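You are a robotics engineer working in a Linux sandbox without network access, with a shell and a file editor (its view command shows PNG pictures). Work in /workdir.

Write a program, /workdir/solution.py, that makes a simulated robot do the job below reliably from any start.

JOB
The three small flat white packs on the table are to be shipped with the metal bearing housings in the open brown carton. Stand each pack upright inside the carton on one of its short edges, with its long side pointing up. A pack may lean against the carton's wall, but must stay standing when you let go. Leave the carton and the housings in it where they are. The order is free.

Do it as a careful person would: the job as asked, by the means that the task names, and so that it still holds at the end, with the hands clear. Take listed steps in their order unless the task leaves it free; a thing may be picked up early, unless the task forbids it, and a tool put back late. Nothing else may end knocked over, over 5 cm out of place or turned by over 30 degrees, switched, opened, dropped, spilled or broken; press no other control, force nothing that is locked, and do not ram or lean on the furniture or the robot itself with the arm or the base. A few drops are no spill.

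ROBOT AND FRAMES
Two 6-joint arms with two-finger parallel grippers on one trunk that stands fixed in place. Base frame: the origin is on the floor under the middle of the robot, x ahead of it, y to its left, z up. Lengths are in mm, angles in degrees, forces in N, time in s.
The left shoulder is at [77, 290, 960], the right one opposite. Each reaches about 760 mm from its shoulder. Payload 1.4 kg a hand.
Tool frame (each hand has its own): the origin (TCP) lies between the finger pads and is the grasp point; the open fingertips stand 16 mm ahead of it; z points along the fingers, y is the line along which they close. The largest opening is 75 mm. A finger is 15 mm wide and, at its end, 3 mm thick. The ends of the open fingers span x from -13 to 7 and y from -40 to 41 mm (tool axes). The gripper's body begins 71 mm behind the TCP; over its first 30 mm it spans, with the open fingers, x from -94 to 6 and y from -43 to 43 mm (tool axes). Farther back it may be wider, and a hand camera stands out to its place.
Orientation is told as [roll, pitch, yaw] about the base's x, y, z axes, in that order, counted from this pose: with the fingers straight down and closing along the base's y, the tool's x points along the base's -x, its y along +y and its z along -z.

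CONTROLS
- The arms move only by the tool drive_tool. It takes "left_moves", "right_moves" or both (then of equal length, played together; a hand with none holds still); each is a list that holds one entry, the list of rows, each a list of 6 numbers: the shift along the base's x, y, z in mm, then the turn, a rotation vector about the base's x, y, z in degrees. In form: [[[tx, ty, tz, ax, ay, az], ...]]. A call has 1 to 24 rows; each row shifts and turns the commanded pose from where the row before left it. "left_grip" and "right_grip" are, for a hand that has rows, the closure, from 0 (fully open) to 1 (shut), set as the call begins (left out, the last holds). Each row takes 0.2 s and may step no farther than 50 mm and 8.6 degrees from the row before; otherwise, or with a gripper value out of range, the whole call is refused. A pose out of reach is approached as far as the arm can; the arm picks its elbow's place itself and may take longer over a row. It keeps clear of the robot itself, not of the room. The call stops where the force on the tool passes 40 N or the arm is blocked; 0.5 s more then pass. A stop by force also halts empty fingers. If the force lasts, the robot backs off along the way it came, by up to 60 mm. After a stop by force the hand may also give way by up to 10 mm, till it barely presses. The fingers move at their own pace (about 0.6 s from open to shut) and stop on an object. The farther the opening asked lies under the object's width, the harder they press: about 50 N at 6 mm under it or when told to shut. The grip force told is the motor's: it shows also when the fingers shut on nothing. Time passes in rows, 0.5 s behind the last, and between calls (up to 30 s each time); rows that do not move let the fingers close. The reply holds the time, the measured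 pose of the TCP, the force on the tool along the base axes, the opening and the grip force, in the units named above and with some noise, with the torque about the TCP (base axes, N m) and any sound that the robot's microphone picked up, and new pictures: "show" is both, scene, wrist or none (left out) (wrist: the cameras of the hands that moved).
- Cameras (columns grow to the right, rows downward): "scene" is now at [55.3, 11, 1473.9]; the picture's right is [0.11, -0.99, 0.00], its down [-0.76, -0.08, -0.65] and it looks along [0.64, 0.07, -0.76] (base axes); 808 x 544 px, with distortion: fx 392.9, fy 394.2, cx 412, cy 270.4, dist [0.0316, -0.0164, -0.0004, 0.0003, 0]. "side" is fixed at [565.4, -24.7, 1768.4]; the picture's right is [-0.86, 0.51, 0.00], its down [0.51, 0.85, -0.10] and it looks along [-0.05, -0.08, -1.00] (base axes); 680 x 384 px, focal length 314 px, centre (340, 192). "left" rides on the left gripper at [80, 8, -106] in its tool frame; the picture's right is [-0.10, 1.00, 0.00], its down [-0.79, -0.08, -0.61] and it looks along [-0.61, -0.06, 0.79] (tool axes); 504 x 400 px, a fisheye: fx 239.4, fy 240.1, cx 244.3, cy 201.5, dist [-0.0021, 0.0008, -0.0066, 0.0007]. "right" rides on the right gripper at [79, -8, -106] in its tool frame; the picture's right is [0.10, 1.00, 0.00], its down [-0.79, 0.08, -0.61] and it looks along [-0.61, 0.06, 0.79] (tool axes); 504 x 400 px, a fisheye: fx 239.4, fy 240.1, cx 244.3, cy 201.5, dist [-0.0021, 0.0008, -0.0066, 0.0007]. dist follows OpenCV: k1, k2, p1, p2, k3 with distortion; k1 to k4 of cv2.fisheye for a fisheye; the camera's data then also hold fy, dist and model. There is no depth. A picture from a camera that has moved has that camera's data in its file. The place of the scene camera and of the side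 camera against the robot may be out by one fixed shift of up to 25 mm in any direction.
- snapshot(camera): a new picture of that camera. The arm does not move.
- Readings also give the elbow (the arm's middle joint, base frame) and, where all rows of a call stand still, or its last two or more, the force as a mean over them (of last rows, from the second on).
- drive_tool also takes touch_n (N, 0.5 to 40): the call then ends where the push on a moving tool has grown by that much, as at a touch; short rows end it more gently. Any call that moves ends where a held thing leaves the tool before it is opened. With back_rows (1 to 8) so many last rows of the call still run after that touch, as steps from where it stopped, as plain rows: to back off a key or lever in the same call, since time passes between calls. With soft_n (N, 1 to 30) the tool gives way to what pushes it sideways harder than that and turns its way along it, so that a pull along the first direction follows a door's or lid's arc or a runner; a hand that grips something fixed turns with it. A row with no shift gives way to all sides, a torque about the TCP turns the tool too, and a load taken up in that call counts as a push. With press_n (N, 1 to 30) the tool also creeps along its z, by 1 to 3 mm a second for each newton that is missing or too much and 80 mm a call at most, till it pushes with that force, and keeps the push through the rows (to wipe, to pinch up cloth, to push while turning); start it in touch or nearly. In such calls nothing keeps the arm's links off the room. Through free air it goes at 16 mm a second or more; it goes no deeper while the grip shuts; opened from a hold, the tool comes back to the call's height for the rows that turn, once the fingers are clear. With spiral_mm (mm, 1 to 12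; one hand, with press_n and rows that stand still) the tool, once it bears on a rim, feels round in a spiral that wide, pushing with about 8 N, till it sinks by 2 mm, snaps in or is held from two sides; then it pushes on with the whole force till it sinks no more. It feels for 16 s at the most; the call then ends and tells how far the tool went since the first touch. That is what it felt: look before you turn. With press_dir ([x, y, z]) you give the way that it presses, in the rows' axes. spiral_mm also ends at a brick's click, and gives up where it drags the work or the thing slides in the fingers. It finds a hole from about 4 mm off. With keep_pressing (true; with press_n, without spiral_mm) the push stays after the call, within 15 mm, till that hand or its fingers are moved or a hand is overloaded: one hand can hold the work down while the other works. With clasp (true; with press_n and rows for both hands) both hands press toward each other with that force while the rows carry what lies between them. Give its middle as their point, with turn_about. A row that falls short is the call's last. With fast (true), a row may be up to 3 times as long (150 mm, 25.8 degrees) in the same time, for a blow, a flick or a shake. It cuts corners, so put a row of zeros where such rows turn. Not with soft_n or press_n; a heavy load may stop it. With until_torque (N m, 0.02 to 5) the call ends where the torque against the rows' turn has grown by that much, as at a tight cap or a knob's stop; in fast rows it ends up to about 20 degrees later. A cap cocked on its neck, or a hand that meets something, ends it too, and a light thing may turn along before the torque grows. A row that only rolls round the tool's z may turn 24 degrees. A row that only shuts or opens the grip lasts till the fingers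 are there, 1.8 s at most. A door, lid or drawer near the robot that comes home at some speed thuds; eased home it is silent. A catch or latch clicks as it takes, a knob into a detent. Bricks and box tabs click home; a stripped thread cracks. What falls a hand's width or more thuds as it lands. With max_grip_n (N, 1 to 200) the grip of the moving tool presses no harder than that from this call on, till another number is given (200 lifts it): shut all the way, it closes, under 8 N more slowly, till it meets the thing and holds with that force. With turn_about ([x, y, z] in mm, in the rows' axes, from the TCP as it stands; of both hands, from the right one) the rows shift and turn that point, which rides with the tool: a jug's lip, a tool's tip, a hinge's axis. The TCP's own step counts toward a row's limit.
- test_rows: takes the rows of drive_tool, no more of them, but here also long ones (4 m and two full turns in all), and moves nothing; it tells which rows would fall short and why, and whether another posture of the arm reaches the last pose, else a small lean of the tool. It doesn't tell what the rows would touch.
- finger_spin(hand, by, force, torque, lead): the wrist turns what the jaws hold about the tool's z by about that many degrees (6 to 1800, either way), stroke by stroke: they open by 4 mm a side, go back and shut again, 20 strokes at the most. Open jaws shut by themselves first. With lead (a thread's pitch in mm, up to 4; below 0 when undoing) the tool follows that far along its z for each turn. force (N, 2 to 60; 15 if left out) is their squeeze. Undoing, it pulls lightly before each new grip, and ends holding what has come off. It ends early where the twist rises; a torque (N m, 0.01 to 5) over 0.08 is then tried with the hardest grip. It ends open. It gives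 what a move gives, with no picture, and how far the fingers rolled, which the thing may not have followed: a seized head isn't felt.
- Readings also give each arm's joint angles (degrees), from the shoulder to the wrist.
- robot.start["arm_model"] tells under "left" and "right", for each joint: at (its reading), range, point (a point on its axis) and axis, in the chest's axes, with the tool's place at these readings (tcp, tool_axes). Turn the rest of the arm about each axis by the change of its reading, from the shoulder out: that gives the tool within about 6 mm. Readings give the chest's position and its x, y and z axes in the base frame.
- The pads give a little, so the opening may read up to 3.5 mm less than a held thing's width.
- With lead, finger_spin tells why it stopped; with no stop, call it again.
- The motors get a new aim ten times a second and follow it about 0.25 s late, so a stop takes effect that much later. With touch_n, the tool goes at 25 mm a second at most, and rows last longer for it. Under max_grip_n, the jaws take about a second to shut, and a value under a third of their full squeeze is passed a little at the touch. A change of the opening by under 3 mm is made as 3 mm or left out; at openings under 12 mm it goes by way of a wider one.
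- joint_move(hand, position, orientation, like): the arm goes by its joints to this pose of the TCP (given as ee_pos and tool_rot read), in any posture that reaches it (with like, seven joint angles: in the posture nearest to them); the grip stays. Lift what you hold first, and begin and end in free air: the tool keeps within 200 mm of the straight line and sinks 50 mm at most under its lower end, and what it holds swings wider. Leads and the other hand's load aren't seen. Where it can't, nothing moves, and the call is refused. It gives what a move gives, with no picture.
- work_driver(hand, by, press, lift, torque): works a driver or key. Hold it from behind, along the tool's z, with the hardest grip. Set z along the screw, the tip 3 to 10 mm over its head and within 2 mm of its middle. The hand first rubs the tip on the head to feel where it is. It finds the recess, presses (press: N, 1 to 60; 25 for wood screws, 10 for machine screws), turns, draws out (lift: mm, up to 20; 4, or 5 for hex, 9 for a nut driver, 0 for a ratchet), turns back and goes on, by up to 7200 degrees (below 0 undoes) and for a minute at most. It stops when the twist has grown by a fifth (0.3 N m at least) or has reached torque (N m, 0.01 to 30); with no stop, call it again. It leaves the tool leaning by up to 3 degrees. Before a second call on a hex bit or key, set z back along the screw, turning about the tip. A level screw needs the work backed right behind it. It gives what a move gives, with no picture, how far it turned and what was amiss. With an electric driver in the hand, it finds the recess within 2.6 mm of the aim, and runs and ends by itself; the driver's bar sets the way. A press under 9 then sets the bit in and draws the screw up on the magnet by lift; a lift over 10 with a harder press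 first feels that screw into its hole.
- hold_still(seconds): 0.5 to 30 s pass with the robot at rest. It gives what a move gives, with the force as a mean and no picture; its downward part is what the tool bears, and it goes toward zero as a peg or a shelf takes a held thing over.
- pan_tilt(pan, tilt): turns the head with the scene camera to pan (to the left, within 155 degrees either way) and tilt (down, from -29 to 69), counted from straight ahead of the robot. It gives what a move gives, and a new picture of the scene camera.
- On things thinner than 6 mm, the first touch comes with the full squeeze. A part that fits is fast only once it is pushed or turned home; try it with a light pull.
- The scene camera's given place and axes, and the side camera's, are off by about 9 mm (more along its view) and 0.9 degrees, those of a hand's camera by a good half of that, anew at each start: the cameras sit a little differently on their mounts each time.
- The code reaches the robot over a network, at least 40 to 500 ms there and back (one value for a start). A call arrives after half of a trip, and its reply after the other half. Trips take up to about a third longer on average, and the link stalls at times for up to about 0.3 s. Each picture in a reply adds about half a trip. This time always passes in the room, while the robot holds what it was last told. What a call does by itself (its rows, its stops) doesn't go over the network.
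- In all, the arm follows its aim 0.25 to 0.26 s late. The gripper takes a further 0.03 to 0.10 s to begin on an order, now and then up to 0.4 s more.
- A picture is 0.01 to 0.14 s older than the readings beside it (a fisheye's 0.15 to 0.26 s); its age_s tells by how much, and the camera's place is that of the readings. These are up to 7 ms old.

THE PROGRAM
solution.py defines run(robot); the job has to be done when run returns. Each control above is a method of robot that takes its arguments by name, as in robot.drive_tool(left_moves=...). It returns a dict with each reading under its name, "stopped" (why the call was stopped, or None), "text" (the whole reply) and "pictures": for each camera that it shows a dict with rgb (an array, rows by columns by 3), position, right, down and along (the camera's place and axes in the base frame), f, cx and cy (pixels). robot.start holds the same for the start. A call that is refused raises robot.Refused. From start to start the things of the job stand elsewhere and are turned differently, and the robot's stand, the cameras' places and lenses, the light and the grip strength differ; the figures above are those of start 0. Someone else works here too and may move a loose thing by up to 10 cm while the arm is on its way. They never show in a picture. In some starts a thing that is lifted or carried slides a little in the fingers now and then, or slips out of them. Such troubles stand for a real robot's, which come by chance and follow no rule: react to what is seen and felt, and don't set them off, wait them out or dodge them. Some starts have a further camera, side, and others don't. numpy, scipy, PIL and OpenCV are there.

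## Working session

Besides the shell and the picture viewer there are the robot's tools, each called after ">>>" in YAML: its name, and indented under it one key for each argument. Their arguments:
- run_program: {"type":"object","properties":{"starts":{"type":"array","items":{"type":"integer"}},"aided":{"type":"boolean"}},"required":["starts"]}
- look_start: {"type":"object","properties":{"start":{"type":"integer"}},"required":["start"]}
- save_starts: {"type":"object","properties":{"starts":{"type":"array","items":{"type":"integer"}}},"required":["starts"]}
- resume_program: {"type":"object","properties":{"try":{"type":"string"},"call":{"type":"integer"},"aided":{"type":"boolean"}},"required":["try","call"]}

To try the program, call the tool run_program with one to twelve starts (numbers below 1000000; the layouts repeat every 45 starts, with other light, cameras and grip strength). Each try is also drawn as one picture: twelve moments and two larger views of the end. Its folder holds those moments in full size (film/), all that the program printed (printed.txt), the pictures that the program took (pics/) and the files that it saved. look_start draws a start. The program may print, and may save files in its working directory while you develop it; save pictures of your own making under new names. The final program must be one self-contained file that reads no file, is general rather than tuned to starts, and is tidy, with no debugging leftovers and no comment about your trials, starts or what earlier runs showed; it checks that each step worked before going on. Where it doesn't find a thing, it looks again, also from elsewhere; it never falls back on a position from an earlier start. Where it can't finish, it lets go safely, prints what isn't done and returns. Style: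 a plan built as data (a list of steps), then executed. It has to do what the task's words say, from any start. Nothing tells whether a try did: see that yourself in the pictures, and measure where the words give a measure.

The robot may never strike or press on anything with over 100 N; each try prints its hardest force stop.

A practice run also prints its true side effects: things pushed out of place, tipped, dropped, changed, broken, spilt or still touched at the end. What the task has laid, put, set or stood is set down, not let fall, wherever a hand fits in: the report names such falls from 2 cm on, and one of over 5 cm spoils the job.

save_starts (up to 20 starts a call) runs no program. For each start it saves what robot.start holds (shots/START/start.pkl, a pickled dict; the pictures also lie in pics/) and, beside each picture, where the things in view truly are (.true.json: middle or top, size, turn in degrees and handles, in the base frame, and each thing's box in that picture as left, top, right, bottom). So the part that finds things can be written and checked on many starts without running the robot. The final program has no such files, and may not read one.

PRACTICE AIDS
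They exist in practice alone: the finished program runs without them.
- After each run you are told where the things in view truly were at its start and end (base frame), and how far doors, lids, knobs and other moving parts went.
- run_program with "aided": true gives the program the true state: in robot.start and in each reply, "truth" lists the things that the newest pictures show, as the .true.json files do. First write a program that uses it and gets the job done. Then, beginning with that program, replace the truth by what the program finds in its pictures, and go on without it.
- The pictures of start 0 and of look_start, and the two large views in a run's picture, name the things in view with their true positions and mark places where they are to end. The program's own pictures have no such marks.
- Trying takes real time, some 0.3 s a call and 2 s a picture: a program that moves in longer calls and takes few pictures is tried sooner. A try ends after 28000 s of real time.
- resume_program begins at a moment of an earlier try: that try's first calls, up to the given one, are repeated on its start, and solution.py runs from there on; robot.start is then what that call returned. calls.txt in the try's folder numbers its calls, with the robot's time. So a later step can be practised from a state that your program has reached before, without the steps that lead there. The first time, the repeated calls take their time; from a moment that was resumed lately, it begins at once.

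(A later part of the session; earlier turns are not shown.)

View /workdir/v/a.png

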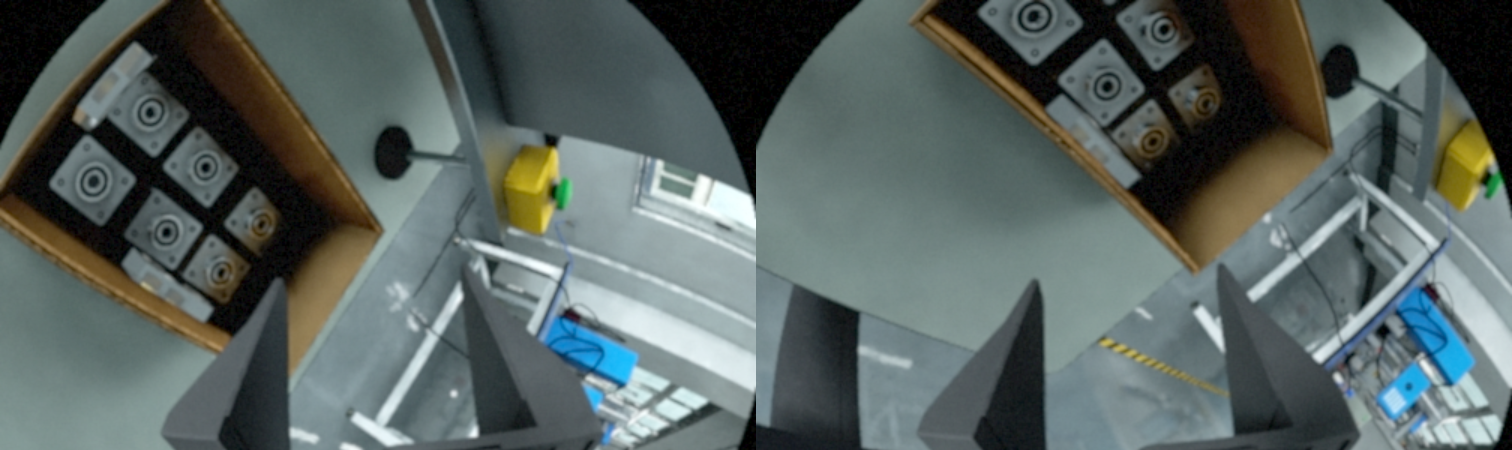

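```bash
cd /workdir && cat lib/a_geom.py lib/b_cam.py lib/d_belief.py
```

```text
import collections
import contextlib
import copy
import functools
import itertools
import math
import types

import cv2
import numpy as np
from scipy.spatial.transform import Rotation

# ----------------------------------------------------------------------------- the things (mm)

TABLE = 750.0                            # height of the table top
TABLE_WIDTH = 700.0
PACK = np.array([70.0, 50.0, 16.0])      # a white card on top of a clear blister
CARTON = np.array([224.0, 144.0, 112.0])
RIM = TABLE + CARTON[2]
FLOOR = TABLE + 3.0                      # the carton's floor
WALL = 3.0
HOUSINGS, HOUSING = 6, np.array([50.0, 40.0, 20.0])
PRESS_BACK, PRESS_UP = 475.0, 130.0      # the press overhangs the table so far from its front edge, and so high
CABLE_OUT, CABLE_UP = 90.0, 230.0        # a cable stands out so far from the press, from this height on
BOSS = (13.0, 30.0)                      # radius of a housing's boss, and its height over the table
PLATE = 11.0                             # height of a housing's base plate over the table

# ----------------------------------------------------------------------------- poses (4 x 4)

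X, Y, Z = np.eye(3)


def unit(v):
    return v / np.maximum(np.linalg.norm(v, axis=-1, keepdims=True), 1e-9)


def shift(v):
    v = np.asarray(v, float)
    pose = np.tile(np.eye(4), v.shape[:-1] + (1, 1))
    pose[..., :3, 3] = v
    return pose


def turn(axis, degrees=1.0):
    v = np.radians(np.asarray(degrees, float))[..., None] * np.asarray(axis, float)
    angle = np.linalg.norm(v, axis=-1)[..., None, None]
    cross = np.zeros(v.shape[:-1] + (4, 4))
    cross[..., [2, 0, 1], [1, 2, 0]], cross[..., [1, 2, 0], [2, 0, 1]] = v, -v
    return np.eye(4) + np.sinc(angle / np.pi) * cross + np.sinc(angle / 2 / np.pi) ** 2 / 2 * cross @ cross


def vector(x, y, z):
    return np.stack(np.broadcast_arrays(x, y, z), -1)


def place(pose):
    return pose[..., :3, 3]


def distance(a, b):
    return np.linalg.norm(place(a) - place(b), axis=-1)


def heading(pose):
    return math.degrees(math.atan2(pose[1, 0], pose[0, 0]))


def carry(pose, points):
    return np.asarray(points, float) @ np.swapaxes(pose[..., :3, :3], -1, -2) + pose[..., None, :3, 3]


def put(tool, part, target):
    """The tool, shifted so that a part that it carries lies at the target."""
    return shift(place(target) - place(tool @ part)) @ tool


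def step_between(a, b):
    """Shift and rotation vector, in the base's axes, that lead from pose a to pose b."""
    return np.r_[place(b) - place(a), np.degrees(Rotation.from_matrix(b[:3, :3] @ a[:3, :3].T).as_rotvec())]


def stepped(pose, step):
    out = turn(step[3:]) @ pose
    out[:3, 3] = place(pose) + step[:3]
    return out


def with_slope(function, x, among=None):
    """A function's value at x and its derivatives there."""
    value = function(x)
    slope = np.zeros((len(value), len(x)))
    for i in range(len(x)) if among is None else among:
        slope[:, i] = (function(x + 0.02 * (np.arange(len(x)) == i)) - value) / 0.02
    return value, slope


def on_table(x, y, yaw, height=0.0):
    return shift(vector(x, y, TABLE + height)) @ turn(Z, yaw)


inv = np.linalg.inv
DOWN = turn(Y, 180)

# ----------------------------------------------------------------------------- the arms' reach

SIDE = {"left": 1.0, "right": -1.0}
OTHER = {"left": "right", "right": "left"}
UPPER_ARM, FOREARM, FOREARM_BEND = 264.0, math.hypot(245.0, 60.0), math.degrees(math.atan2(60.0, 245.0))
WRIST = np.array([-44.0, 0.0, -166.3])   # in the tool's frame
LIMITS = np.array([[-148, -88, 29, -88, 2, -118], [173, 118, 175, 88, 178, 118]])


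def shoulder(hand):
    return np.array([60.0, 300.0 * SIDE[hand], 960.0])


def joints(hand, pose):
    """The six joint angles for tool poses; for a pose that is too far, those of the stretched arm."""
    x, z = pose[..., :3, 0], pose[..., :3, 2]
    wrist = place(pose @ shift(WRIST)) - shoulder(hand)
    swing = np.arctan2(wrist[..., 1], wrist[..., 0])
    c, s = np.cos(swing), np.sin(swing)
    lean = np.arcsin(np.clip(z[..., 1] * c - z[..., 0] * s, -1, 1))
    pitch = np.arctan2(z[..., 0] * c + z[..., 1] * s, -z[..., 2])
    x_out, x_side = x[..., 0] * c + x[..., 1] * s, x[..., 1] * c - x[..., 0] * s
    roll = np.arctan2((x_out * np.sin(pitch) - x[..., 2] * np.cos(pitch)) * np.sin(lean) - x_side * np.cos(lean),
                      -x_out * np.cos(pitch) - x[..., 2] * np.sin(pitch))
    out = np.hypot(wrist[..., 0], wrist[..., 1]) - 20.0 - 74.0 * np.sin(pitch)
    up = wrist[..., 2] + 74.0 * np.cos(pitch)
    span = np.hypot(out, up)
    bend = np.arccos(np.clip((span ** 2 - UPPER_ARM ** 2 - FOREARM ** 2) / (2 * UPPER_ARM * FOREARM), -1, 1))
    q2 = np.degrees(np.arctan2(out, up) - np.arctan2(FOREARM * np.sin(bend), UPPER_ARM + FOREARM * np.cos(bend)))
    q3 = np.degrees(bend) + FOREARM_BEND
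    swing, lean, pitch, roll = np.degrees([swing, lean, pitch, roll])
    side = SIDE[hand]
    return np.stack([-side * swing, q2, q3, 180.0 - pitch - q2 - q3, 90 + side * lean, side * roll], -1)


def bearing(hand, pose):
    """The direction in which a place lies from the shoulder."""
    way = place(pose) - shoulder(hand)
    return np.degrees(np.arctan2(way[..., 1], way[..., 0]))


def leaning_axis(hand, pose):
    """The level axis about which a tool is turned so that it points farther out from the shoulder."""
    return unit(np.cross(place(pose) - shoulder(hand), Z))


def tool_pose(hand, q):
    """The tool's pose for joint angles."""
    q1, q2, q3, q4, q5, q6 = np.moveaxis(np.asarray(q, float), -1, 0)
    side = SIDE[hand]
    return (shift(shoulder(hand)) @ turn(Z, -side * q1) @ shift(20 * X) @ turn(Y, q2) @ shift(UPPER_ARM * Z)
            @ turn(Y, q3) @ shift([-60, 0, 245]) @ turn(Y, q4) @ shift(74 * Z) @ turn(X, side * (90 - q5))
            @ turn(Z, -side * q6) @ shift(-WRIST))


# ----------------------------------------------------------------------------- pictures

EDGE_NOISE = 1.5                         # pixels; neighbouring dots of an edge err together


class View:
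    """A picture with its lens and the pose that its camera reports."""

    def __init__(self, picture):
        self.rgb = picture["rgb"].astype(np.float32)
        u, _, vt = np.linalg.svd(np.column_stack([picture["right"], picture["down"], picture["along"]]))
        self.pose = shift(picture["position"])
        self.pose[:3, :3] = u @ vt
        self.focal = np.array([picture["f"], picture.get("fy", picture["f"])], float)
        self.centre = np.array([picture["cx"], picture["cy"]], float)
        self.dist = np.array(picture.get("dist", np.zeros(5)), float)
        self.fisheye = picture.get("model") == "fisheye"
        self.clear = np.ones(self.rgb.shape[:2], np.uint8)
        if self.fisheye:
            rows, columns = np.indices(self.clear.shape)
            self.clear[np.hypot(columns - self.centre[0], rows - self.centre[1]) > 1.03 * self.focal[0]] = 0
        self.clear[:2], self.clear[-2:], self.clear[:, :2], self.clear[:, -2:] = 0, 0, 0, 0
        soft = cv2.GaussianBlur(self.rgb, (0, 0), 0.7)
        self.white = soft.min(2)
        brown = 25 * (np.log(soft[..., 0] + 8) - 1.3 * np.log(soft[..., 2] + 8))
        self.brown = np.minimum(brown, np.percentile(brown[self.clear > 0], 25) + (18 if self.fisheye else 40),
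                                dtype=np.float32)
        self.yellow = np.log(soft[..., :2] + 8).mean(2) - np.log(soft[..., 2] + 8)
        self.card_layers = (self.white ** 3 / 255 ** 2, self.white)
        self.carton_layers = (self.brown, 0.25 * soft[..., 0] - soft[..., 2])

    def pixels(self, points):
        """Where points given in the camera's own frame show in the picture."""
        k, flat, depth = self.dist, points[..., :2], points[..., 2:]
        if self.fisheye:
            r = np.linalg.norm(flat, axis=-1, keepdims=True) + 1e-9
            t = np.arctan2(r, depth)
            return flat / r * t * np.polyval([k[3], k[2], k[1], k[0], 1], t * t) * self.focal + self.centre
        x, y = np.moveaxis(np.clip(flat / np.maximum(depth, 1.0), -2, 2), -1, 0)
        r2 = x * x + y * y
        gain = np.polyval([k[4], k[1], k[0], 1], r2)
        return np.stack([x * gain + 2 * k[2] * x * y + k[3] * (r2 + 2 * x * x),
                         y * gain + 2 * k[3] * x * y + k[2] * (r2 + 2 * y * y)], -1) * self.focal + self.centre

    def project(self, points):
        return self.pixels((np.asarray(points, float) - place(self.pose)) @ self.pose[:3, :3])

    def rays(self, pixels):
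        """Unit directions, in the base's axes, in which pixels look."""
        want = (np.asarray(pixels, float) - self.centre) / self.focal
        m = want.copy()
        for _ in range(6):
            r = np.linalg.norm(m, axis=-1, keepdims=True) + 1e-9
            v = np.concatenate([m * np.sin(r) / r, np.cos(r)] if self.fisheye else [m, np.ones_like(r)], -1)
            m += want - (self.pixels(100 * v) - self.centre) / self.focal
        return unit(v) @ self.pose[:3, :3].T

    def on_level(self, pixels, height):
        v = self.rays(pixels)
        return place(self.pose) + v * ((height - self.pose[2, 3]) / np.minimum(v[..., 2:], -1e-3))

    def hide(self, points, margin=4):
        """Takes what a convex body covers out of the usable part of the picture."""
        ahead = points[unit(points - place(self.pose)) @ self.pose[:3, 2] > 0.3]
        if len(ahead):
            hull = cv2.convexHull(np.round(self.project(ahead)).astype(np.int32))
            cv2.fillConvexPoly(self.clear, hull, 0)
            cv2.polylines(self.clear, [hull], True, 0, 2 * margin + 1)


def sample(image, pixels, how=cv2.INTER_LINEAR):
    flat = np.asarray(pixels, np.float32).reshape(-1, 2)
    padded = np.resize(flat, (len(flat) // 1000 + 1, 1000, 2))
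    values = cv2.remap(image, padded[..., 0], padded[..., 1], how, borderMode=cv2.BORDER_CONSTANT)
    return values.ravel()[:len(flat)].reshape(np.shape(pixels)[:-1])


def dotted(lines, spacing, inset=2.0):
    """Points along lines, each with the line's direction and the way out of the body that it bounds."""
    dots = []
    for a, b, outward in lines:
        length = np.linalg.norm(b - a)
        dots += [(a + (b - a) * s / length, (b - a) / length, outward)
                 for s in np.linspace(inset, length - inset, max(2, int(length / spacing)))]
    return np.moveaxis(np.array(dots), 1, 0)


def card_edges(spacing, flipped):
    half, top = PACK / 2, PACK[2] / 2 * (-Z if flipped else Z)
    return dotted([(top + s * half * a - half * b, top + s * half * a + half * b, s * a)
                   for a, b in ((X, Y), (Y, X)) for s in (1, -1)], spacing)


def box_outline(half, eye, spacing):
    """The edges that bound a box about the origin as it is seen from the eye."""
    lines = []
    for (a, b, c), s, t in itertools.product(((X, Y, Z), (Y, Z, X), (Z, X, Y)), (1, -1), (1, -1)):
        sees_a, sees_b = s * eye @ a > half @ a, t * eye @ b > half @ b
        if sees_a != sees_b:
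            middle = half * (s * a + t * b)
            lines.append((middle - half * c, middle + half * c, t * b if sees_a else s * a))
    return dotted(lines, spacing)


def edge_pixels(view, poses, edges):
    """For poses in the camera's frame: where a body's edge dots show, and the ways along and out of the edges."""
    points, along, outward = edges
    at = view.pixels(carry(poses, points))
    tangent = unit(view.pixels(carry(poses, points + along)) - at)
    normal = tangent[..., ::-1] * [1, -1]
    return at, tangent, normal * np.sign(((view.pixels(carry(poses, points + outward)) - at) * normal).sum(-1))[..., None]


def edge_contrast(view, poses, edges, width=1.5):
    """How clearly, from -1 to 1, a light body at each of the poses stands out along its edges."""
    at, _, normal = edge_pixels(view, inv(view.pose) @ poses, edges)
    light = np.log(view.white + 10)
    fall = sample(light, at - width * normal) - sample(light, at + width * normal)
    return (np.tanh(4 * fall) * sample(view.clear, at, cv2.INTER_NEAREST)).mean(-1)


Fit = collections.namedtuple("Fit", "pose miss share")


def fit_edges(view, layers, edges, guess, doubt, reaches):
    """Moves a body's pose, in the camera's frame, till its edges lie where the picture falls off outward.

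    The first of `layers` picks the edge and the second places it. `doubt` is the covariance of the
    step from `guess` to the true pose. The result holds the pose, a function that weighs any pose
    against the edges found, and the share of the outline that fits."""
    points = edges[0]
    dots, firmness, step = np.arange(len(points)), inv(doubt), np.zeros(6)
    for far in reaches:
        at, tangent, normal = edge_pixels(view, stepped(guess, step), edges)
        offsets = np.arange(-far - 1, far + 1.01, 0.5)
        line = at[:, None] + offsets[:, None] * normal[:, None]
        profiles = [sum(sample(layer, line + k * tangent[:, None]) for k in (-1, 0, 1)) / 3 for layer in layers]
        merit, fall = [profile[:, :-2] - profile[:, 2:] for profile in profiles]
        usable = sample(view.clear, line, cv2.INTER_NEAREST) > 0
        i = (merit * usable[:, :-2] * usable[:, 2:])[:, 1:-1].argmax(1) + 1
        for way in (1, 1, 1, -1, -1):
            i = np.clip(i + way * (fall[dots, i + way] > fall[dots, i]), 1, fall.shape[1] - 2)
        before, peak, after = fall[dots, i - 1], fall[dots, i], fall[dots, i + 1]
        found = offsets[i + 1] + np.clip((before - after) / np.minimum(before - 2 * peak + after, -1e-3), -2, 2) / 4
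        visible = usable[:, len(offsets) // 2]
        good = visible & usable[dots, i] & usable[dots, i + 2] & (peak > 2.0)

        def miss(pose):
            return ((view.pixels(carry(pose, points)) - at) * normal).sum(1) - found

        for _ in range(4):
            r, slope = with_slope(lambda s: miss(stepped(guess, s)), step)
            weight = good / (1 + (r / max(0.6, far / 5)) ** 2) / EDGE_NOISE ** 2
            step = step - np.linalg.solve(slope.T * weight @ slope + firmness, slope.T * weight @ r + firmness @ step)
    pose = stepped(guess, step)
    fits = good & (abs(miss(pose)) < 1.3)
    return Fit(pose, lambda pose: miss(pose) * fits / EDGE_NOISE, fits.sum() / max(visible.sum(), 0.3 * len(dots)))


# ----------------------------------------------------------------------------- what is known, and how well

WOBBLE = np.array([1.5, 1.5, 1.5, 0.3, 0.3, 0.3])
MID_POSTURE = np.array([25.0, 35.0, 70.0, 40.0, 90.0, 0.0])


class Belief:
    """A Kalman filter over the errors of both arms and their cameras and the places of things on the table."""

    def __init__(self):
        self.mean, self.cover, self.slots = np.zeros(0), np.zeros((0, 0)), {}

    def start(self, name, value, spread):
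        if name not in self.slots:
            self.slots[name] = len(self.mean) + np.arange(len(spread))
            self.mean, self.cover = np.pad(self.mean, (0, len(spread))), np.pad(self.cover, (0, len(spread)))
        self.fade(name, 0.0, spread)
        self.mean[self.slots[name]] = value

    def fade(self, name, keep, spread):
        i = self.slots[name]
        self.mean[i] *= keep
        self.cover[i] *= keep
        self.cover[:, i] *= keep
        self.cover[i, i] += (1 - keep ** 2) * np.square(spread)

    def loosen(self, name, spread):
        self.cover[self.slots[name], self.slots[name]] += np.square(spread)

    def of(self, name, state=None):
        return (self.mean if state is None else state)[self.slots[name]]

    def among(self, names):
        return np.concatenate([self.slots[name] for name in names])

    def doubt(self, pose_of, names):
        """A pose that follows from the state, with its covariance."""
        pose = pose_of(self.mean)
        slope = with_slope(lambda state: step_between(pose, pose_of(state)), self.mean, self.among(names))[1]
        return pose, slope @ self.cover @ slope.T

    def observe(self, miss, names, limit=np.inf):
        """Takes in residuals of unit noise, unless they would strain the state by more than `limit`."""
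        state, firmness = self.mean, inv(self.cover)
        for _ in range(3):
            r, slope = with_slope(miss, state, self.among(names))
            cover = inv(firmness + slope.T @ slope)
            state = state - cover @ (slope.T @ r + firmness @ (state - self.mean))
        if (state - self.mean) @ firmness @ (state - self.mean) > limit:
            return False
        self.mean, self.cover = state, (cover + cover.T) / 2
        return True
```

```bash
cd /workdir && cat lib/e_arm.py lib/f_see.py
```

```text
# ----------------------------------------------------------------------------- the arms and the head

STICTION = np.array([0.24, 0.5, 0.36, 0.34, 0.36, 0.3])   # degrees by which a joint stays behind its command
LEAST_ELBOW = 31.0                       # the elbow's reading is kept above this, well short of the stretched arm


class Trouble(Exception):
    """A step did not go as it should."""


def row_share(step):
    """How many full rows a step takes."""
    return max(np.linalg.norm(step[:3]) / 48, np.linalg.norm(step[3:]) / 8.3)


class Arm:
    """Moves one hand. Poses are true ones, save for `read` and `aim`, which are in the motors' terms."""

    def __init__(self, robot, hand, belief):
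        self.robot, self.hand, self.belief = robot, hand, belief
        self.take(robot.start)
        self.aim = self.read
        self.held = None                 # the held pack's pose in the tool's frame
        self.flipped = False             # whether the pack in work lay card down
        self.loose = False               # whether the held pack has to be laid down and gripped anew
        self.lost = None                 # where a pack was last known to be, if it is unclear how it lies
        self.squeeze = 200.0             # the hardest that the fingers may press
        self.way_out = []                # poses that lead back into free air
        self.setbacks = []               # tool poses at which a step has failed
        self.oriented = self.knows_tips = False
        self.view = View(robot.start["pictures"][hand])
        self.lens = inv(self.read) @ self.view.pose
        self.errors = [(hand, name) for name in ("offsets", "gains", "wobble", "mount")]
        for name, spread in zip(self.errors, ([2.5] * 6, [0.015] * 6, WOBBLE, [4, 4, 8, 0.5, 0.5, 0.5])):
            belief.start(name, 0.0, spread)

    def take(self, reply):
        self.read = shift(reply[self.hand + "_ee_pos"])
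        self.read[:3, :3] = Rotation.from_euler("xyz", reply[self.hand + "_tool_rot"], degrees=True).as_matrix()
        self.read = self.read @ DOWN
        self.opening = reply[self.hand + "_gripper_width"]
        self.force = np.array(reply[self.hand + "_contact_force"])
        self.reply = reply

    def fail(self, how, pose=None):
        """Notes the pose as one to keep away from, and ends the step."""
        self.setbacks.append(self.tool() if pose is None else pose)
        raise Trouble(f"the {self.hand} hand {how}")

    def angles(self, pose):
        return joints(self.hand, pose)

    def joint_errors(self, q, state=None):
        offsets, gains = (self.belief.of(name, state) for name in self.errors[:2])
        return offsets + gains * (q - MID_POSTURE)

    def reach(self, poses):
        """By how many degrees the joints stay within their limits."""
        q = self.angles(poses)
        q = q - self.joint_errors(q) * (q[..., 2:3] > FOREARM_BEND + 1)
        return np.minimum(q - LIMITS[0], LIMITS[1] - q).min(-1)

    def tool(self, state=None):
        """Where the tool truly is."""
        q = self.angles(self.read)
        told, true = tool_pose(self.hand, [q, q + self.joint_errors(q, state)])
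        return stepped(true @ inv(told) @ self.read, self.belief.of(self.errors[2], state))

    def mount(self, state=None):
        """The camera's pose in the tool's frame."""
        return self.lens @ stepped(np.eye(4), self.belief.of(self.errors[3], state))

    def camera(self, state=None):
        return self.tool(state) @ self.mount(state)

    def angles_for(self, pose):
        """The joints' readings at which the tool is truly at a pose.

        To reach one that is a little too far, the tool leans outward about its tip or the foot of its pack."""
        pose = stepped(pose, -self.belief.of(self.errors[2]))
        tip = np.eye(4) if self.held is None else self.held @ HEEL
        q = self.angles(put(turn(leaning_axis(self.hand, pose), np.arange(0, 10, 0.1)) @ pose, tip, pose @ tip))
        q = q - self.joint_errors(q - self.joint_errors(q))
        q = q[np.minimum(q[:, 2], LEAST_ELBOW).argmax()]
        return q + max(LEAST_ELBOW - q[2], 0) * np.array([0, -0.49, 1, -0.51, 0, 0])

    def rows_to(self, aim, pace):
        """Rows from the commanded pose to another. A nearly stretched arm strays unless its elbow turns slowly."""
        step, shares = step_between(self.aim, aim), np.linspace(0, 1, 41)
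        elbow = self.angles(np.array([stepped(self.aim, share * step) for share in shares]))[:, 2]
        haste = abs(np.diff(elbow)) / (1.5 + np.maximum(elbow[1:] - LEAST_ELBOW, 0) / 4)
        spent = np.r_[0, np.cumsum(np.maximum(haste, row_share(step) / pace / 40) + 1e-9)]
        ends = np.interp(np.linspace(0, spent[-1], math.ceil(spent[-1]) + 1), spent, shares)
        return np.outer(np.diff(ends), step).tolist()

    def drive(self, aims, pace=1.0, rest=1, grip=None):
        """Leads the commanded pose through `aims`."""
        rows = []
        for aim in aims:
            rows += self.rows_to(aim, pace)
            self.aim = aim
        rows += [[0.0] * 6] * rest
        options = {"max_grip_n": self.squeeze} | ({} if grip is None else {self.hand + "_grip": grip})
        for i in range(0, len(rows), 24):
            before = self.read
            try:
                reply = self.robot.drive_tool(**{self.hand + "_moves": [rows[i:i + 24]]}, **options)
            except self.robot.Refused as refusal:
                self.anchor()
                self.fail(f"was refused a move: {refusal}")
            self.take(reply)
            self.belief.fade(self.errors[2], math.exp(-row_share(step_between(before, self.read)) / 5), WOBBLE)
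            cut_short = reply["stopped"] or "out of reach" in reply["text"]
            slipped = self.held is not None and ("left the tool" in reply["text"] or not self.grips(self.held))
            if cut_short or slipped:
                self.anchor()
            if slipped:
                self.held, self.lost = None, place(self.tool() @ self.held)
                raise Trouble("the pack slipped out of the fingers")
            if reply["stopped"]:
                self.fail(f"was stopped: {reply['stopped']}")
            if cut_short:
                return

    def grips(self, held):
        """Whether the fingers stand as wide as a pack that has this pose in the tool's frame."""
        return abs(self.opening - abs(held[1, :3]) @ PACK) < 5

    def anchor(self):
        """Sets the commanded pose to the present one."""
        self.aim = self.read
        position, orientation, like = (self.reply[self.hand + key] for key in ("_ee_pos", "_tool_rot", "_joint angles"))
        with contextlib.suppress(self.robot.Refused):
            self.take(self.robot.joint_move(hand=self.hand, position=position, orientation=orientation, like=like))

    def glide(self, *poses, pace=0.5):
        """Goes straight through the poses, with each joint's command leading it by what it sticks."""
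        q = self.angles(self.read)
        lead, aims = self.angles(self.aim) - q, []
        for goal in map(self.angles_for, poses):
            way = np.sign(goal - q) * (abs(goal - q) > 0.04)
            lead = np.where(way == 0, lead, way * np.clip(way * lead, STICTION, 3 * STICTION))
            aims.append(tool_pose(self.hand, goal + lead))
            q = goal
        self.drive(aims, pace)

    def swing(self, *poses):
        """Goes through the poses with all joints turning evenly in between."""
        aims, last, pace = [], self.aim, 1.0 if self.held is None else 0.7
        for goal in map(self.angles_for, poses):
            start = self.angles(last)
            way = tool_pose(self.hand, np.linspace(start, goal + STICTION * np.sign(goal - start), 120))
            for pose, following in zip(way[:-1], way[1:]):
                if row_share(step_between(last, following)) > 0.98 * pace:
                    aims.append(pose)
                    last = pose
            last = way[-1]
            aims += [last, last]
        self.drive(aims, rest=0)

    def settle(self, pose, within=1.3, tries=3):
        """Corrects the tool's pose, and tells how far off it stays."""
        for _ in range(tries):
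            step = step_between(self.tool(), pose)
            if max(np.linalg.norm(step[:3]), np.linalg.norm(step[3:])) < within:
                break
            self.glide(stepped(self.tool(), 0.85 * step))
        return distance(self.tool(), pose)

    def open_to(self, opening):
        self.held, self.squeeze = None, 200.0
        if abs(opening - self.opening) > 2:
            self.drive([], rest=4, grip=1 - opening / 75)

    def look(self):
        self.view = View(self.robot.snapshot(camera=self.hand)["pictures"][self.hand])
        self.view.pose = self.camera()
        hide_gripper(self.view, self.tool(), self.opening)
        return self.view


class Head:
    """The scene camera, with the error of its given pose."""

    def __init__(self, robot, belief):
        self.robot, self.belief, self.errors, self.held = robot, belief, ["head"], None
        belief.start("head", 0.0, [15.0] * 3 + [0.8] * 3)
        self.told = View(robot.start["pictures"]["scene"]).pose

    def camera(self, state=None):
        return stepped(self.told, self.belief.of("head", state))

    def look(self, pan=None, tilt=None):
        reply = self.robot.snapshot(camera="scene") if pan is None else self.robot.pan_tilt(pan=pan, tilt=tilt)
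        view = View(reply["pictures"]["scene"])
        self.told = view.pose
        view.pose = self.camera()
        return view

# ----------------------------------------------------------------------------- measuring with a hand's camera


def carton_pose(belief, state=None):
    return on_table(*belief.of("carton", state))


def pack_pose(belief, state=None):
    return on_table(*belief.of("pack", state), PACK[2] / 2)


def measure(arm, view, name, body_of, layers, edges, starts, least):
    """Fits a body's edges from each start, and takes the best fit into the belief if it is good enough."""
    def seen(state):
        return inv(arm.camera(state)) @ body_of(state)

    names = arm.errors + [name]
    doubt = arm.belief.doubt(seen, names)[1] + np.diag(np.square([0.5] * 3 + [0.1] * 3))
    fit = max((fit_edges(view, layers, edges, inv(view.pose) @ start, doubt, reaches) for start, reaches in starts),
              key=lambda fit: fit.share)
    taken = fit.share >= least and arm.belief.observe(lambda state: fit.miss(seen(state)), names, 100)
    view.pose = arm.camera()
    return fit.share if taken else 0.0


def search(score_of, *grids):
    """The best values on a grid, refined about the best few of its points, and their score."""
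    def mesh(ranges):
        return np.array(np.meshgrid(*ranges)).reshape(len(grids), -1)

    values, steps = mesh(grids), mesh([(grid[1] - grid[0]) * np.arange(-1, 2) for grid in grids])
    for share in (0.5, 0.3, 0.2):
        values = (values[:, np.argsort(-score_of(*values))[:6], None] + share * steps[:, None]).reshape(len(grids), -1)
    scores = score_of(*values)
    return values[:, scores.argmax()], scores.max()


def see_carton(arm, view, radius=0.0):
    """Measures the carton's outline, after a search of the given radius for it."""
    if arm.held is not None:
        view.hide(carry(arm.tool() @ arm.held, box_corners(PACK / 2)))
    carton = carton_pose(arm.belief)
    starts = [(carton_middle(carton), (6, 4, 3))]
    if radius:
        yaws = heading(carton) + np.linspace(-1, 1, 9) * radius / 4
        carton = search_carton(view, place(carton), radius, yaws)[1]
        starts = [(carton_middle(carton), reaches) for reaches in ((14, 10, 6, 4, 3), (7, 7, 5, 4, 3))]
    return measure(arm, view, "carton", lambda state: carton_middle(carton_pose(arm.belief, state)),
                   view.carton_layers, carton_outline(view, carton, 5.0), starts, 0.7 if radius else 0.6)


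def see_fingertips(arm):
    """Learns where the camera sits against the fingertips, from a picture with them shut and one with them open."""
    arm.open_to(15)
    behind = arm.look()
    arm.open_to(75)
    view = arm.look()
    found = [find_fingertip(view, behind, arm.tool(), arm.opening, side) for side in (1, -1)]
    if any(tip is None for tip in found):
        return False
    tips, pixels = map(np.array, zip(*found))
    return arm.belief.observe(lambda state: (view.pixels(carry(inv(arm.mount(state)), tips)) - pixels).ravel() / 0.8,
                              arm.errors[3:], 25)


def see_pack(arm, view, radius):
    """Measures the pack that is being worked on; it may have moved by up to `radius`, and be partly hidden."""
    def score_of(x, y, yaw):
        return edge_contrast(view, pack @ shift(vector(x, y, 0)) @ turn(Z, yaw), card_edges(8.0, arm.flipped), 4.0)

    def fit(least):
        return measure(arm, view, "pack", lambda state: pack_pose(belief, state), view.card_layers,
                       card_edges(3.0, arm.flipped), [(pack_pose(belief), (7, 5, 3, 3))], least)

    belief = arm.belief
    pack = pack_pose(belief)
    belief.loosen("pack", [0.7, 0.7, 0.7])
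    followed = radius < PACK[1] / 2
    if followed and fit(0.8):
        return True
    cards = [card for card in find_cards(view) if distance(card, pack) < radius]
    card = min(cards, key=lambda card: distance(card, pack), default=pack)
    arm.flipped = arm.flipped if followed else is_flipped(view, card)
    if not cards:
        grid = np.arange(-1, 1.01, 1 / 12) * min(radius, 48)
        (x, y, yaw), score = search(score_of, grid, grid, range(-12, 13, 4))
        card = pack @ shift([x, y, 0]) @ turn(Z, yaw) if score > 0.45 else pack
    yaw = heading(pack) + (heading(card) - heading(pack) + 90) % 180 - 90
    if distance(card, pack) > 5 or abs(yaw - heading(pack)) > 6:
        belief.start("pack", [*place(card)[:2], yaw], [20, 20, 10])
    return fit(0.45 if followed else 0.55) > 0


PAD = shift(10 * Z)                      # where the pads pinch the pack, in the tool's frame
PINCH = np.array([-23.0, 0.0, 3.0])      # and in the pack's own frame, in which x runs on to its foot
HEEL, TOE = shift([35, 0, -8]), shift([35, 0, 8])


def held_at(swing, slide=(0, 0, 0)):
    """A held pack's pose in the tool's frame, with its foot swung that far off the tool's z, away from the camera."""
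    return PAD @ turn(Y, -90 - swing) @ shift(slide - PINCH)


def swing_of(held):
    return math.degrees(math.atan2(-held[0, 0], held[2, 0]))


def swung(held, degrees):
    """A held pack's pose in the tool's frame after it has turned between the pads, toward the camera."""
    return PAD @ turn(Y, degrees) @ inv(PAD) @ held


def brass_match(view, packs):
    """How well, from -1 to 1, the picture's yellow matches the two brass parts in a pack's blister."""
    x, y = np.mgrid[-31:32:2, -12:13:4].reshape(2, -1)
    want = np.clip(1.15 - np.hypot((abs(x) - 13.5) / 10, y / 7.8), 0, 0.3)
    seen = sample(view.yellow, view.project(carry(packs, vector(x, y, -2))))
    seen = np.tanh((seen - np.percentile(seen, 25, axis=-1, keepdims=True)) / 0.35)
    return unit(seen - seen.mean(-1, keepdims=True)) @ unit(want - want.mean())


def blister_match(view, packs):
    """How clearly, from 0 to 1, the long edges of a pack's blister show, be they lighter or darker on either side."""
    rim = np.array([(34, 24, 0), (-34, 24, 0), (-34, -24, 0), (34, -24, 0)])
    lines = np.concatenate([np.linspace(rim, np.roll(rim, 1, 0), 12, axis=1)[:, 1:-1] + z * Z for z in (-8, 7)])
    at = view.project(carry(packs, lines.reshape(-1, 3))).reshape(-1, 16, 5, 2)
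    across = unit(at[:, :, -1:] - at[:, :, :1])[..., ::-1] * [1.7, -1.7]
    light = np.log(cv2.GaussianBlur(view.rgb[..., 2], (0, 0), 1.0) + 12)
    fall = np.tanh(8 * (sample(light, at - across) - sample(light, at + across)))
    return abs((fall * sample(view.clear, at, cv2.INTER_NEAREST)).mean(-1)) @ np.tile((3, 3, 2, 2), 4) / 40


def see_held(arm, view):
    """The pose in the tool's frame of a pack that hangs in the camera's sight, or None."""
    def score_of(swing, along, aside, across):
        packs = arm.tool() @ held_at(swing, vector(along, aside, across))
        surprise = ((swing - swing_of(arm.held)) / 150) ** 2 + ((along - 2) / 30) ** 2 + ((across + 1) / 16) ** 2
        card = edge_contrast(view, packs, card_edges(5.0, arm.flipped))
        return (card + 0.8 if arm.flipped else card / 4 + brass_match(view, packs) + blister_match(view, packs)) - surprise

    (swing, *slide), score = search(score_of, range(-64, 25, 3), range(-9, 21, 2), (-3, 0, 3), (-3, -1, 1))
    return held_at(swing, slide) if score > 1.2 else None


UPRIGHT = 13.0                           # the farthest that an upright pack's top is off the wall


def wall_frame(carton, wall, along):
    """A place at the inner foot of one of the four walls; x points into the carton."""
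    depth = np.where(wall % 2, CARTON[1], CARTON[0]) / 2 - WALL
    return carton @ turn(Z, 90 * wall) @ shift(vector(-depth, along, FLOOR - TABLE))


def standing_pose(carton, slot, out=4.0):
    """A pack on its short edge, with its top that far off a wall. Its foot is in the narrow gap along the wall."""
    foot = np.minimum(out, 4.0)
    lean = np.degrees(np.arcsin((out - foot) / PACK[0]))
    return wall_frame(carton, slot.wall, slot.along) @ shift(vector(foot + PACK[2], 0, 0)) @ turn(Y, 90 + lean) @ inv(TOE)


def see_standing(view, carton, slot):
    """If a pack stands upright at a slot: the wall, how far along it and its top how far off it."""
    def score_of(aside, out, twist):
        packs = standing_pose(carton, slot, out) @ turn(X, twist) @ shift(vector(0, aside, 0))
        return edge_contrast(view, packs, edges)

    edges = box_outline(PACK / 2, place(inv(standing_pose(carton, slot, 12)) @ view.pose), 3.0)
    edges = edges[:, edges[0, :, 0] < -10]
    (aside, out, _), score = search(score_of, range(-26, 27, 2), range(-6, 45, 2), (-6, 0, 6))
    return (slot.wall, slot.along + aside, out) if score > 0.8 and out <= UPRIGHT else None


def as_standing(carton, pack, most=12):
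    """If a pack stands along a wall and leans off it by no more than `most` degrees:
    that wall, how far along it, and its top how far off it."""
    poses = inv(wall_frame(carton, np.arange(4), 0)) @ pack
    wall = (poses[:, 0, 3] - 30 * abs(poses[:, 0, 2])).argmin()
    middle, up = place(poses[wall]), poses[wall, :3, 0] * np.sign(poses[wall, 2, 0])
    lean, tip = np.degrees(np.arcsin(up[:2]))
    if -20 < lean < most and abs(tip) < 12 and middle[0] < 32 and middle[2] < PACK[0] / 2 + HOUSING[2] + 4:
        return wall, middle[1], middle[0] + up[0] * PACK[0] / 2 - PACK[2] / 2
    return None
```

```bash
cd /workdir && cat lib/g_room.py lib/g_stray.py
```

```text
# ----------------------------------------------------------------------------- room for the hand

Block = collections.namedtuple("Block", "pose half rounding shell", defaults=(0.0, 0.0))


@functools.lru_cache
def hand_spheres(opening):
    """Centres and radii of spheres that cover the edges of the fingers, the gripper, its camera and the wrist."""
    corners = finger_points(opening, 1)
    edges = {(0, 4): 17, (1, 5): 14, (2, 7): 6, (3, 9): 9, (7, 8): 3, (9, 10): 2, (5, 9): 7, (6, 10): 7, (1, 3): 2}
    finger = np.concatenate([np.linspace(corners[a], corners[b], count) for (a, b), count in edges.items()])
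    parts = [(finger, 0), (finger * [1, -1, 1], 0), (np.linspace((-94, -43, -64), (-94, 43, -64), 5), 0),
             (np.array(list(itertools.product((-94, -44, 6), (-43, 0, 43), (-76, -101)))), 0),
             (np.linspace((-44, 0, -100), (-44, 0, -170), 4), 35), (np.linspace((0, 0, -116), (70, 0, -116), 5), 12),
             (np.array([(84, -6, -115), (84, 6, -115)]), 16), (np.array([(-44, 0, -205), (-44, 0, -240)]), 42)]
    return np.concatenate([p for p, _ in parts]), np.concatenate([np.full(len(p), float(r)) for p, r in parts])


def gap(poses, points, block):
    """Distance from a block of points that ride on the poses. A block may be rounded, or a shell with no top."""
    x, y, z = np.moveaxis(abs(carry(inv(block.pose) @ poses, points)) - block.half, -1, 0)
    flat = np.hypot(np.maximum(x, 0), np.maximum(y, 0)) + np.minimum(np.maximum(x, y), 0) - block.rounding
    if block.shell:
        flat = abs(flat + block.shell / 2) - block.shell / 2
    return np.hypot(np.maximum(flat, 0), np.maximum(z, 0)) + np.minimum(np.maximum(flat, z), 0)


def room(tools, opening, blocks):
    """The least distance to the blocks from the hand and from the motor ahead of the wrist, for each tool pose."""
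    centres, radii = hand_spheres(round(opening))
    motors = shift(carry(tools, [WRIST])[..., 0, :] + 60 * np.cross(tools[..., :3, 2], Y))
    return np.min([np.minimum((gap(tools, centres, block) - radii).min(-1), gap(motors, [0 * X], block)[..., 0] - 40)
                   for block in blocks], axis=0)


PACK_POINTS = np.array(list(itertools.product(np.linspace(-1, 1, 7), (-1, 0, 1), (-1, 1)))) * PACK / 2


def pack_room(packs, blocks):
    return np.min([gap(packs, PACK_POINTS, block).min(-1) for block in blocks], axis=0)


def pack_block(pack):
    return Block(pack, PACK / 2)


def carton_block(carton, shell=0.0):
    return Block(carton_middle(carton), CARTON / 2, 0.0, shell)


def housing_blocks(carton, housings):
    bosses = [Block(carton @ shift([x, y, 0]), BOSS[1] * Z, BOSS[0]) for x, y in housings]
    return bosses + [Block(carton, CARTON / 2 * (X + Y) + PLATE * Z)]


def press_blocks(face):
    """The press's body, its cable, and the space under it in which its legs stand."""
    half = np.array([400, 1000, 400])
    return [Block(face @ shift([back + 400, 0, up + 400]), half)
            for back, up in ((0, PRESS_UP), (-CABLE_OUT, CABLE_UP), (35, 0))]


TABLE_BLOCK = Block(shift([0, 0, TABLE / 2]), np.array([2000, 2000, TABLE / 2]))
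TRUNK = [Block(shift(800 * Z), np.array([170, 560, 72])), Block(shift(1100 * Z), 400 * Z, 60),
         *(Block(shift(shoulder(hand)), 80 * Z, 75) for hand in SIDE)]


class Choices(types.SimpleNamespace):
    """Candidates for a move: one array for each of its measures."""

    def __getitem__(self, which):
        return Choices(**{name: values[which] for name, values in vars(self).items()})

    def __len__(self):
        return len(next(iter(vars(self).values())))

    def times(self, **ranges):
        """Each candidate with every combination of further measures."""
        which, *grids = np.meshgrid(np.arange(len(self)), *ranges.values(), indexing="ij")
        return Choices(**{**vars(self[which.ravel()]), **{name: grid.ravel() for name, grid in zip(ranges, grids)}})

    def cheapest_of(self, group, count=1):
        """The cheapest few in each group."""
        order = np.lexsort((self.cost, group))
        return self[order[np.arange(len(order)) - np.searchsorted(group[order], group[order]) < count]]

    def in_order(self):
        return [types.SimpleNamespace(**vars(self[i])) for i in np.argsort(self.cost)]

    def cheapest(self):
        return self[[self.cost.argmin()]].in_order()[0] if len(self) else None


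def choices(**ranges):
    return Choices(cost=np.zeros(1)).times(**ranges)


# ----------------------------------------------------------------------------- finding a pack however it has fallen

FACES = np.vstack([np.eye(3), -np.eye(3)])
EDGE_FACES = np.array([(a, b) for a, b in itertools.combinations(range(6), 2) if (a - b) % 3]).T
EDGE_RUNS = np.cross(*FACES[EDGE_FACES]) * PACK
EDGE_ENDS = np.concatenate([FACES[EDGE_FACES].sum(0) * PACK / 2 + way * EDGE_RUNS for way in (-0.5, 0.5)])
EDGE_LENGTHS = np.linalg.norm(EDGE_RUNS, axis=1)
DOT_EDGES = np.repeat(np.arange(12), np.round(EDGE_LENGTHS / 9).astype(int))
DOT_SHARES = np.concatenate([(np.arange(n, dtype=np.float32) + 0.5) / n for n in np.bincount(DOT_EDGES)])[:, None]
CORE = vector(*np.mgrid[-28:29:14, -18:19:12].reshape(2, -1), 0)
DICE = np.random.default_rng(0)


class LevelView:
    """A picture redrawn on a level plane, a pixel to the millimetre, with only the carton's inside or outside."""

    def __init__(self, view, carton, middle, inside, known):
        self.eye, self.corner = place(view.pose), np.r_[middle[:2] - 200, TABLE + 40]
        points = self.corner + vector(*np.mgrid[:400, :400][::-1], 0)
        pixels = view.project(points)
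        red, green, blue = np.moveaxis(cv2.GaussianBlur(view.rgb, (0, 0), 0.7), -1, 0)
        self.light = sample(np.log(np.maximum(1.4 * blue - 0.4 * red, 0) + 10), pixels)
        self.darkest = cv2.erode(sample(np.log(green + 10), pixels), np.ones((7, 7), np.uint8))
        self.inside = inside
        if inside:
            self.clear = self.cover(carry(carton, box_corners(CARTON / 2 - WALL - 2)[::2] * (X + Y) + CARTON * Z))
        else:
            self.clear = 1 - self.cover(carry(carton_middle(carton), box_corners(CARTON / 2 + 2)))
        self.clear *= sample(view.clear, pixels, cv2.INTER_NEAREST) * (unit(self.eye - points)[..., 2] > 0.45)
        for pack in known:
            self.clear *= 1 - self.cover(carry(pack, box_corners(PACK / 2 + (3 if inside else 15))))
        yellow = sample(view.yellow, pixels)
        patches = cv2.morphologyEx(cv2.GaussianBlur(yellow, (0, 0), 2), cv2.MORPH_TOPHAT, np.ones((35, 35), np.uint8))
        self.yellow = np.clip(25 * patches - 2, 0, 4) * (self.darkest > 3) * self.clear

    def at(self, points):
        share = (self.corner[2] - self.eye[2]) / (points[..., 2:] - self.eye[2])
        return (self.eye + (points - self.eye) * share - self.corner)[..., :2].astype(np.float32)

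    def cover(self, points):
        return cv2.fillConvexPoly(np.zeros((400, 400), np.uint8), cv2.convexHull(self.at(points).astype(np.int32)), 1)

    def evidence(self, packs, width):
        """About how many centimetres of each pack's edges show, less what speaks against it: a pack has no dark spots."""
        eye = np.einsum("nji,nj->ni", packs[:, :3, :3], self.eye - place(packs))
        facing = np.clip(8 * (eye @ FACES.T - abs(FACES) @ PACK / 2) / np.linalg.norm(eye, axis=1, keepdims=True), 0, 1)
        shade = facing * (0.6 + 0.4 * np.maximum(packs[:, 2, :3] @ FACES.T, 0))
        ends = carry(packs, EDGE_ENDS)
        start, end = np.split(self.at(ends), 2, axis=1)
        length = np.linalg.norm(end - start, axis=-1) + 1e-6
        if self.inside:
            weight = np.subtract(*shade.T[EDGE_FACES]).T * np.clip((ends[:, :12, 2] + ends[:, 12:, 2]) / 60 - TABLE / 30, 0.3, 1)
        else:
            weight = 0.4 * (np.maximum(*facing.T[EDGE_FACES]) + abs(np.subtract(*facing.T[EDGE_FACES]))).T
        weight = weight * np.minimum(length / EDGE_LENGTHS, 1)
        dots = start[:, DOT_EDGES] + (end - start)[:, DOT_EDGES] * DOT_SHARES
        across = ((end - start)[..., ::-1] * np.float32([width, -width]) / length[..., None])[:, DOT_EDGES]
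        fall = sample(self.light, dots - across) - sample(self.light, dots + across)
        weight = weight[:, DOT_EDGES] * sample(self.clear, dots, cv2.INTER_NEAREST)
        if not self.inside:
            ridge = sample(self.light, dots) - sample(self.light, dots + across) - fall / 2
            brass = sample(self.yellow, self.at(carry(packs, [(-13.5, 0, 0), (13.5, 0, 0)]))).min(1)
            return (weight * (np.tanh(12 * np.maximum(abs(fall), 2 * ridge)) - 0.7)).sum(1) + brass
        core = carry(packs, CORE)
        shown = sample(self.clear, self.at(core), cv2.INTER_NEAREST) * (core[..., 2] > TABLE + 18)
        light = sample(self.darkest, self.at(core)) * shown
        spots = (np.clip(light.max(1, keepdims=True) - light - 0.4, 0, 1) * shown).mean(1)
        return ((weight * np.tanh(4 * fall) - 0.4 * abs(weight)).sum(1)
                - 30 * spots * np.maximum(abs(unit(eye)[:, 2]), 0.5))


def resting_poses(carton, middle, span, count=60000):
    """Random poses in which a pack may have come to rest within `span` of a place in the carton or on the table."""
    inside = in_carton(carton, middle)
    yaw = np.where(DICE.random(count) < 0.5, DICE.uniform(0, 180, count), DICE.normal(DICE.choice((0, 90), count), 5))
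    lean = DICE.normal(0, DICE.choice((3, 10, 25) if inside else (1, 1, 15), (count, 1)), (count, 3))
    poses = turn(Z, yaw) @ turn(lean) @ turn(np.eye(3), (90, 90, 0))[DICE.integers(0, 3, count)]
    half = abs(poses[:, :3, :3]) @ PACK / 2
    limit = CARTON[:2] / 2 - WALL - 2 - half[:, :2] if inside else np.inf
    spot = place(inv(carton) @ shift(middle))[:2] + np.minimum(span, 1.15 * limit) * DICE.uniform(-1, 1, (count, 2))
    height = np.maximum(half[:, 2] + DICE.choice((3, 3, PLATE, 20, BOSS[1]), count), DICE.uniform(28, 38, count))
    return carton @ shift(np.c_[np.clip(spot, -limit, limit), height if inside else half[:, 2]]) @ poses


def find_stray(views, carton, housings, known, poses):
    """The likeliest pose of a pack besides the known ones, bred from the given poses, and its score."""
    def score_of(packs, width):
        corners = carry(inv(carton) @ packs, box_corners(PACK / 2))
        lowest, out = corners[..., 2].min(1), (abs(corners[..., :2]) - CARTON[:2] / 2).max(-1)
        within = (PACK / 2 - abs(np.einsum("nkj,nji->nki", solid - place(packs)[:, None], packs[:, :3, :3]))).min(-1)
        faults = [within.max(-1)] + ([2 - lowest, lowest - BOSS[1] - 1, out.max(1) + WALL - 1] if inside
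                                     else [abs(lowest) - 2, -out.min(1) - 2])
        return np.mean([level.evidence(packs, width) for level in levels], 0) - np.maximum(faults, 0).sum(0) / 2

    inside = in_carton(carton, place(poses[0]))
    levels = [LevelView(view, carton, place(poses).mean(0), inside, known) for view in views]
    boss = np.array([(0, 0, -2), (9, 0, -2), (-9, 0, -2), (0, 9, -2), (0, -9, -2), (0, 0, -14)]) + BOSS[1] * Z
    solid = np.vstack([carry(carton, boss + (x, y, 0)) for x, y in housings] + [carry(pack, CORE) for pack in known])
    poses = poses[:, None]
    for width, keep, brood, spread in ((4, 600, 15, 4), (3, 300, 25, 3), (2.2, 120, 40, 2), (1.6, 40, 80, 1.2),
                                       (1.5, 15, 150, 0.7), (1.5, 8, 150, 0.4), (1.5, 1, 1, 0)):
        parts = np.array_split(poses.reshape(-1, 4, 4), 12)
        scores = np.concatenate([score_of(part, width) for part in parts if len(part)]).reshape(poses.shape[:2])
        best = np.argsort(-scores.max(1))[:keep]
        change = DICE.normal(0, spread, (len(best), brood, 6)) * (DICE.random((len(best), brood, 6)) < 0.6)
        change[:, 0] = 0
        poses = poses[best, scores[best].argmax(1), None] @ shift(0.8 * change[..., :3]) @ turn(1.8 * change[..., 3:])
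    return poses[0, 0], scores.max()


def in_carton(carton, point):
    return (abs(place(inv(carton) @ shift(point))[:2]) < CARTON[:2] / 2).all()
```

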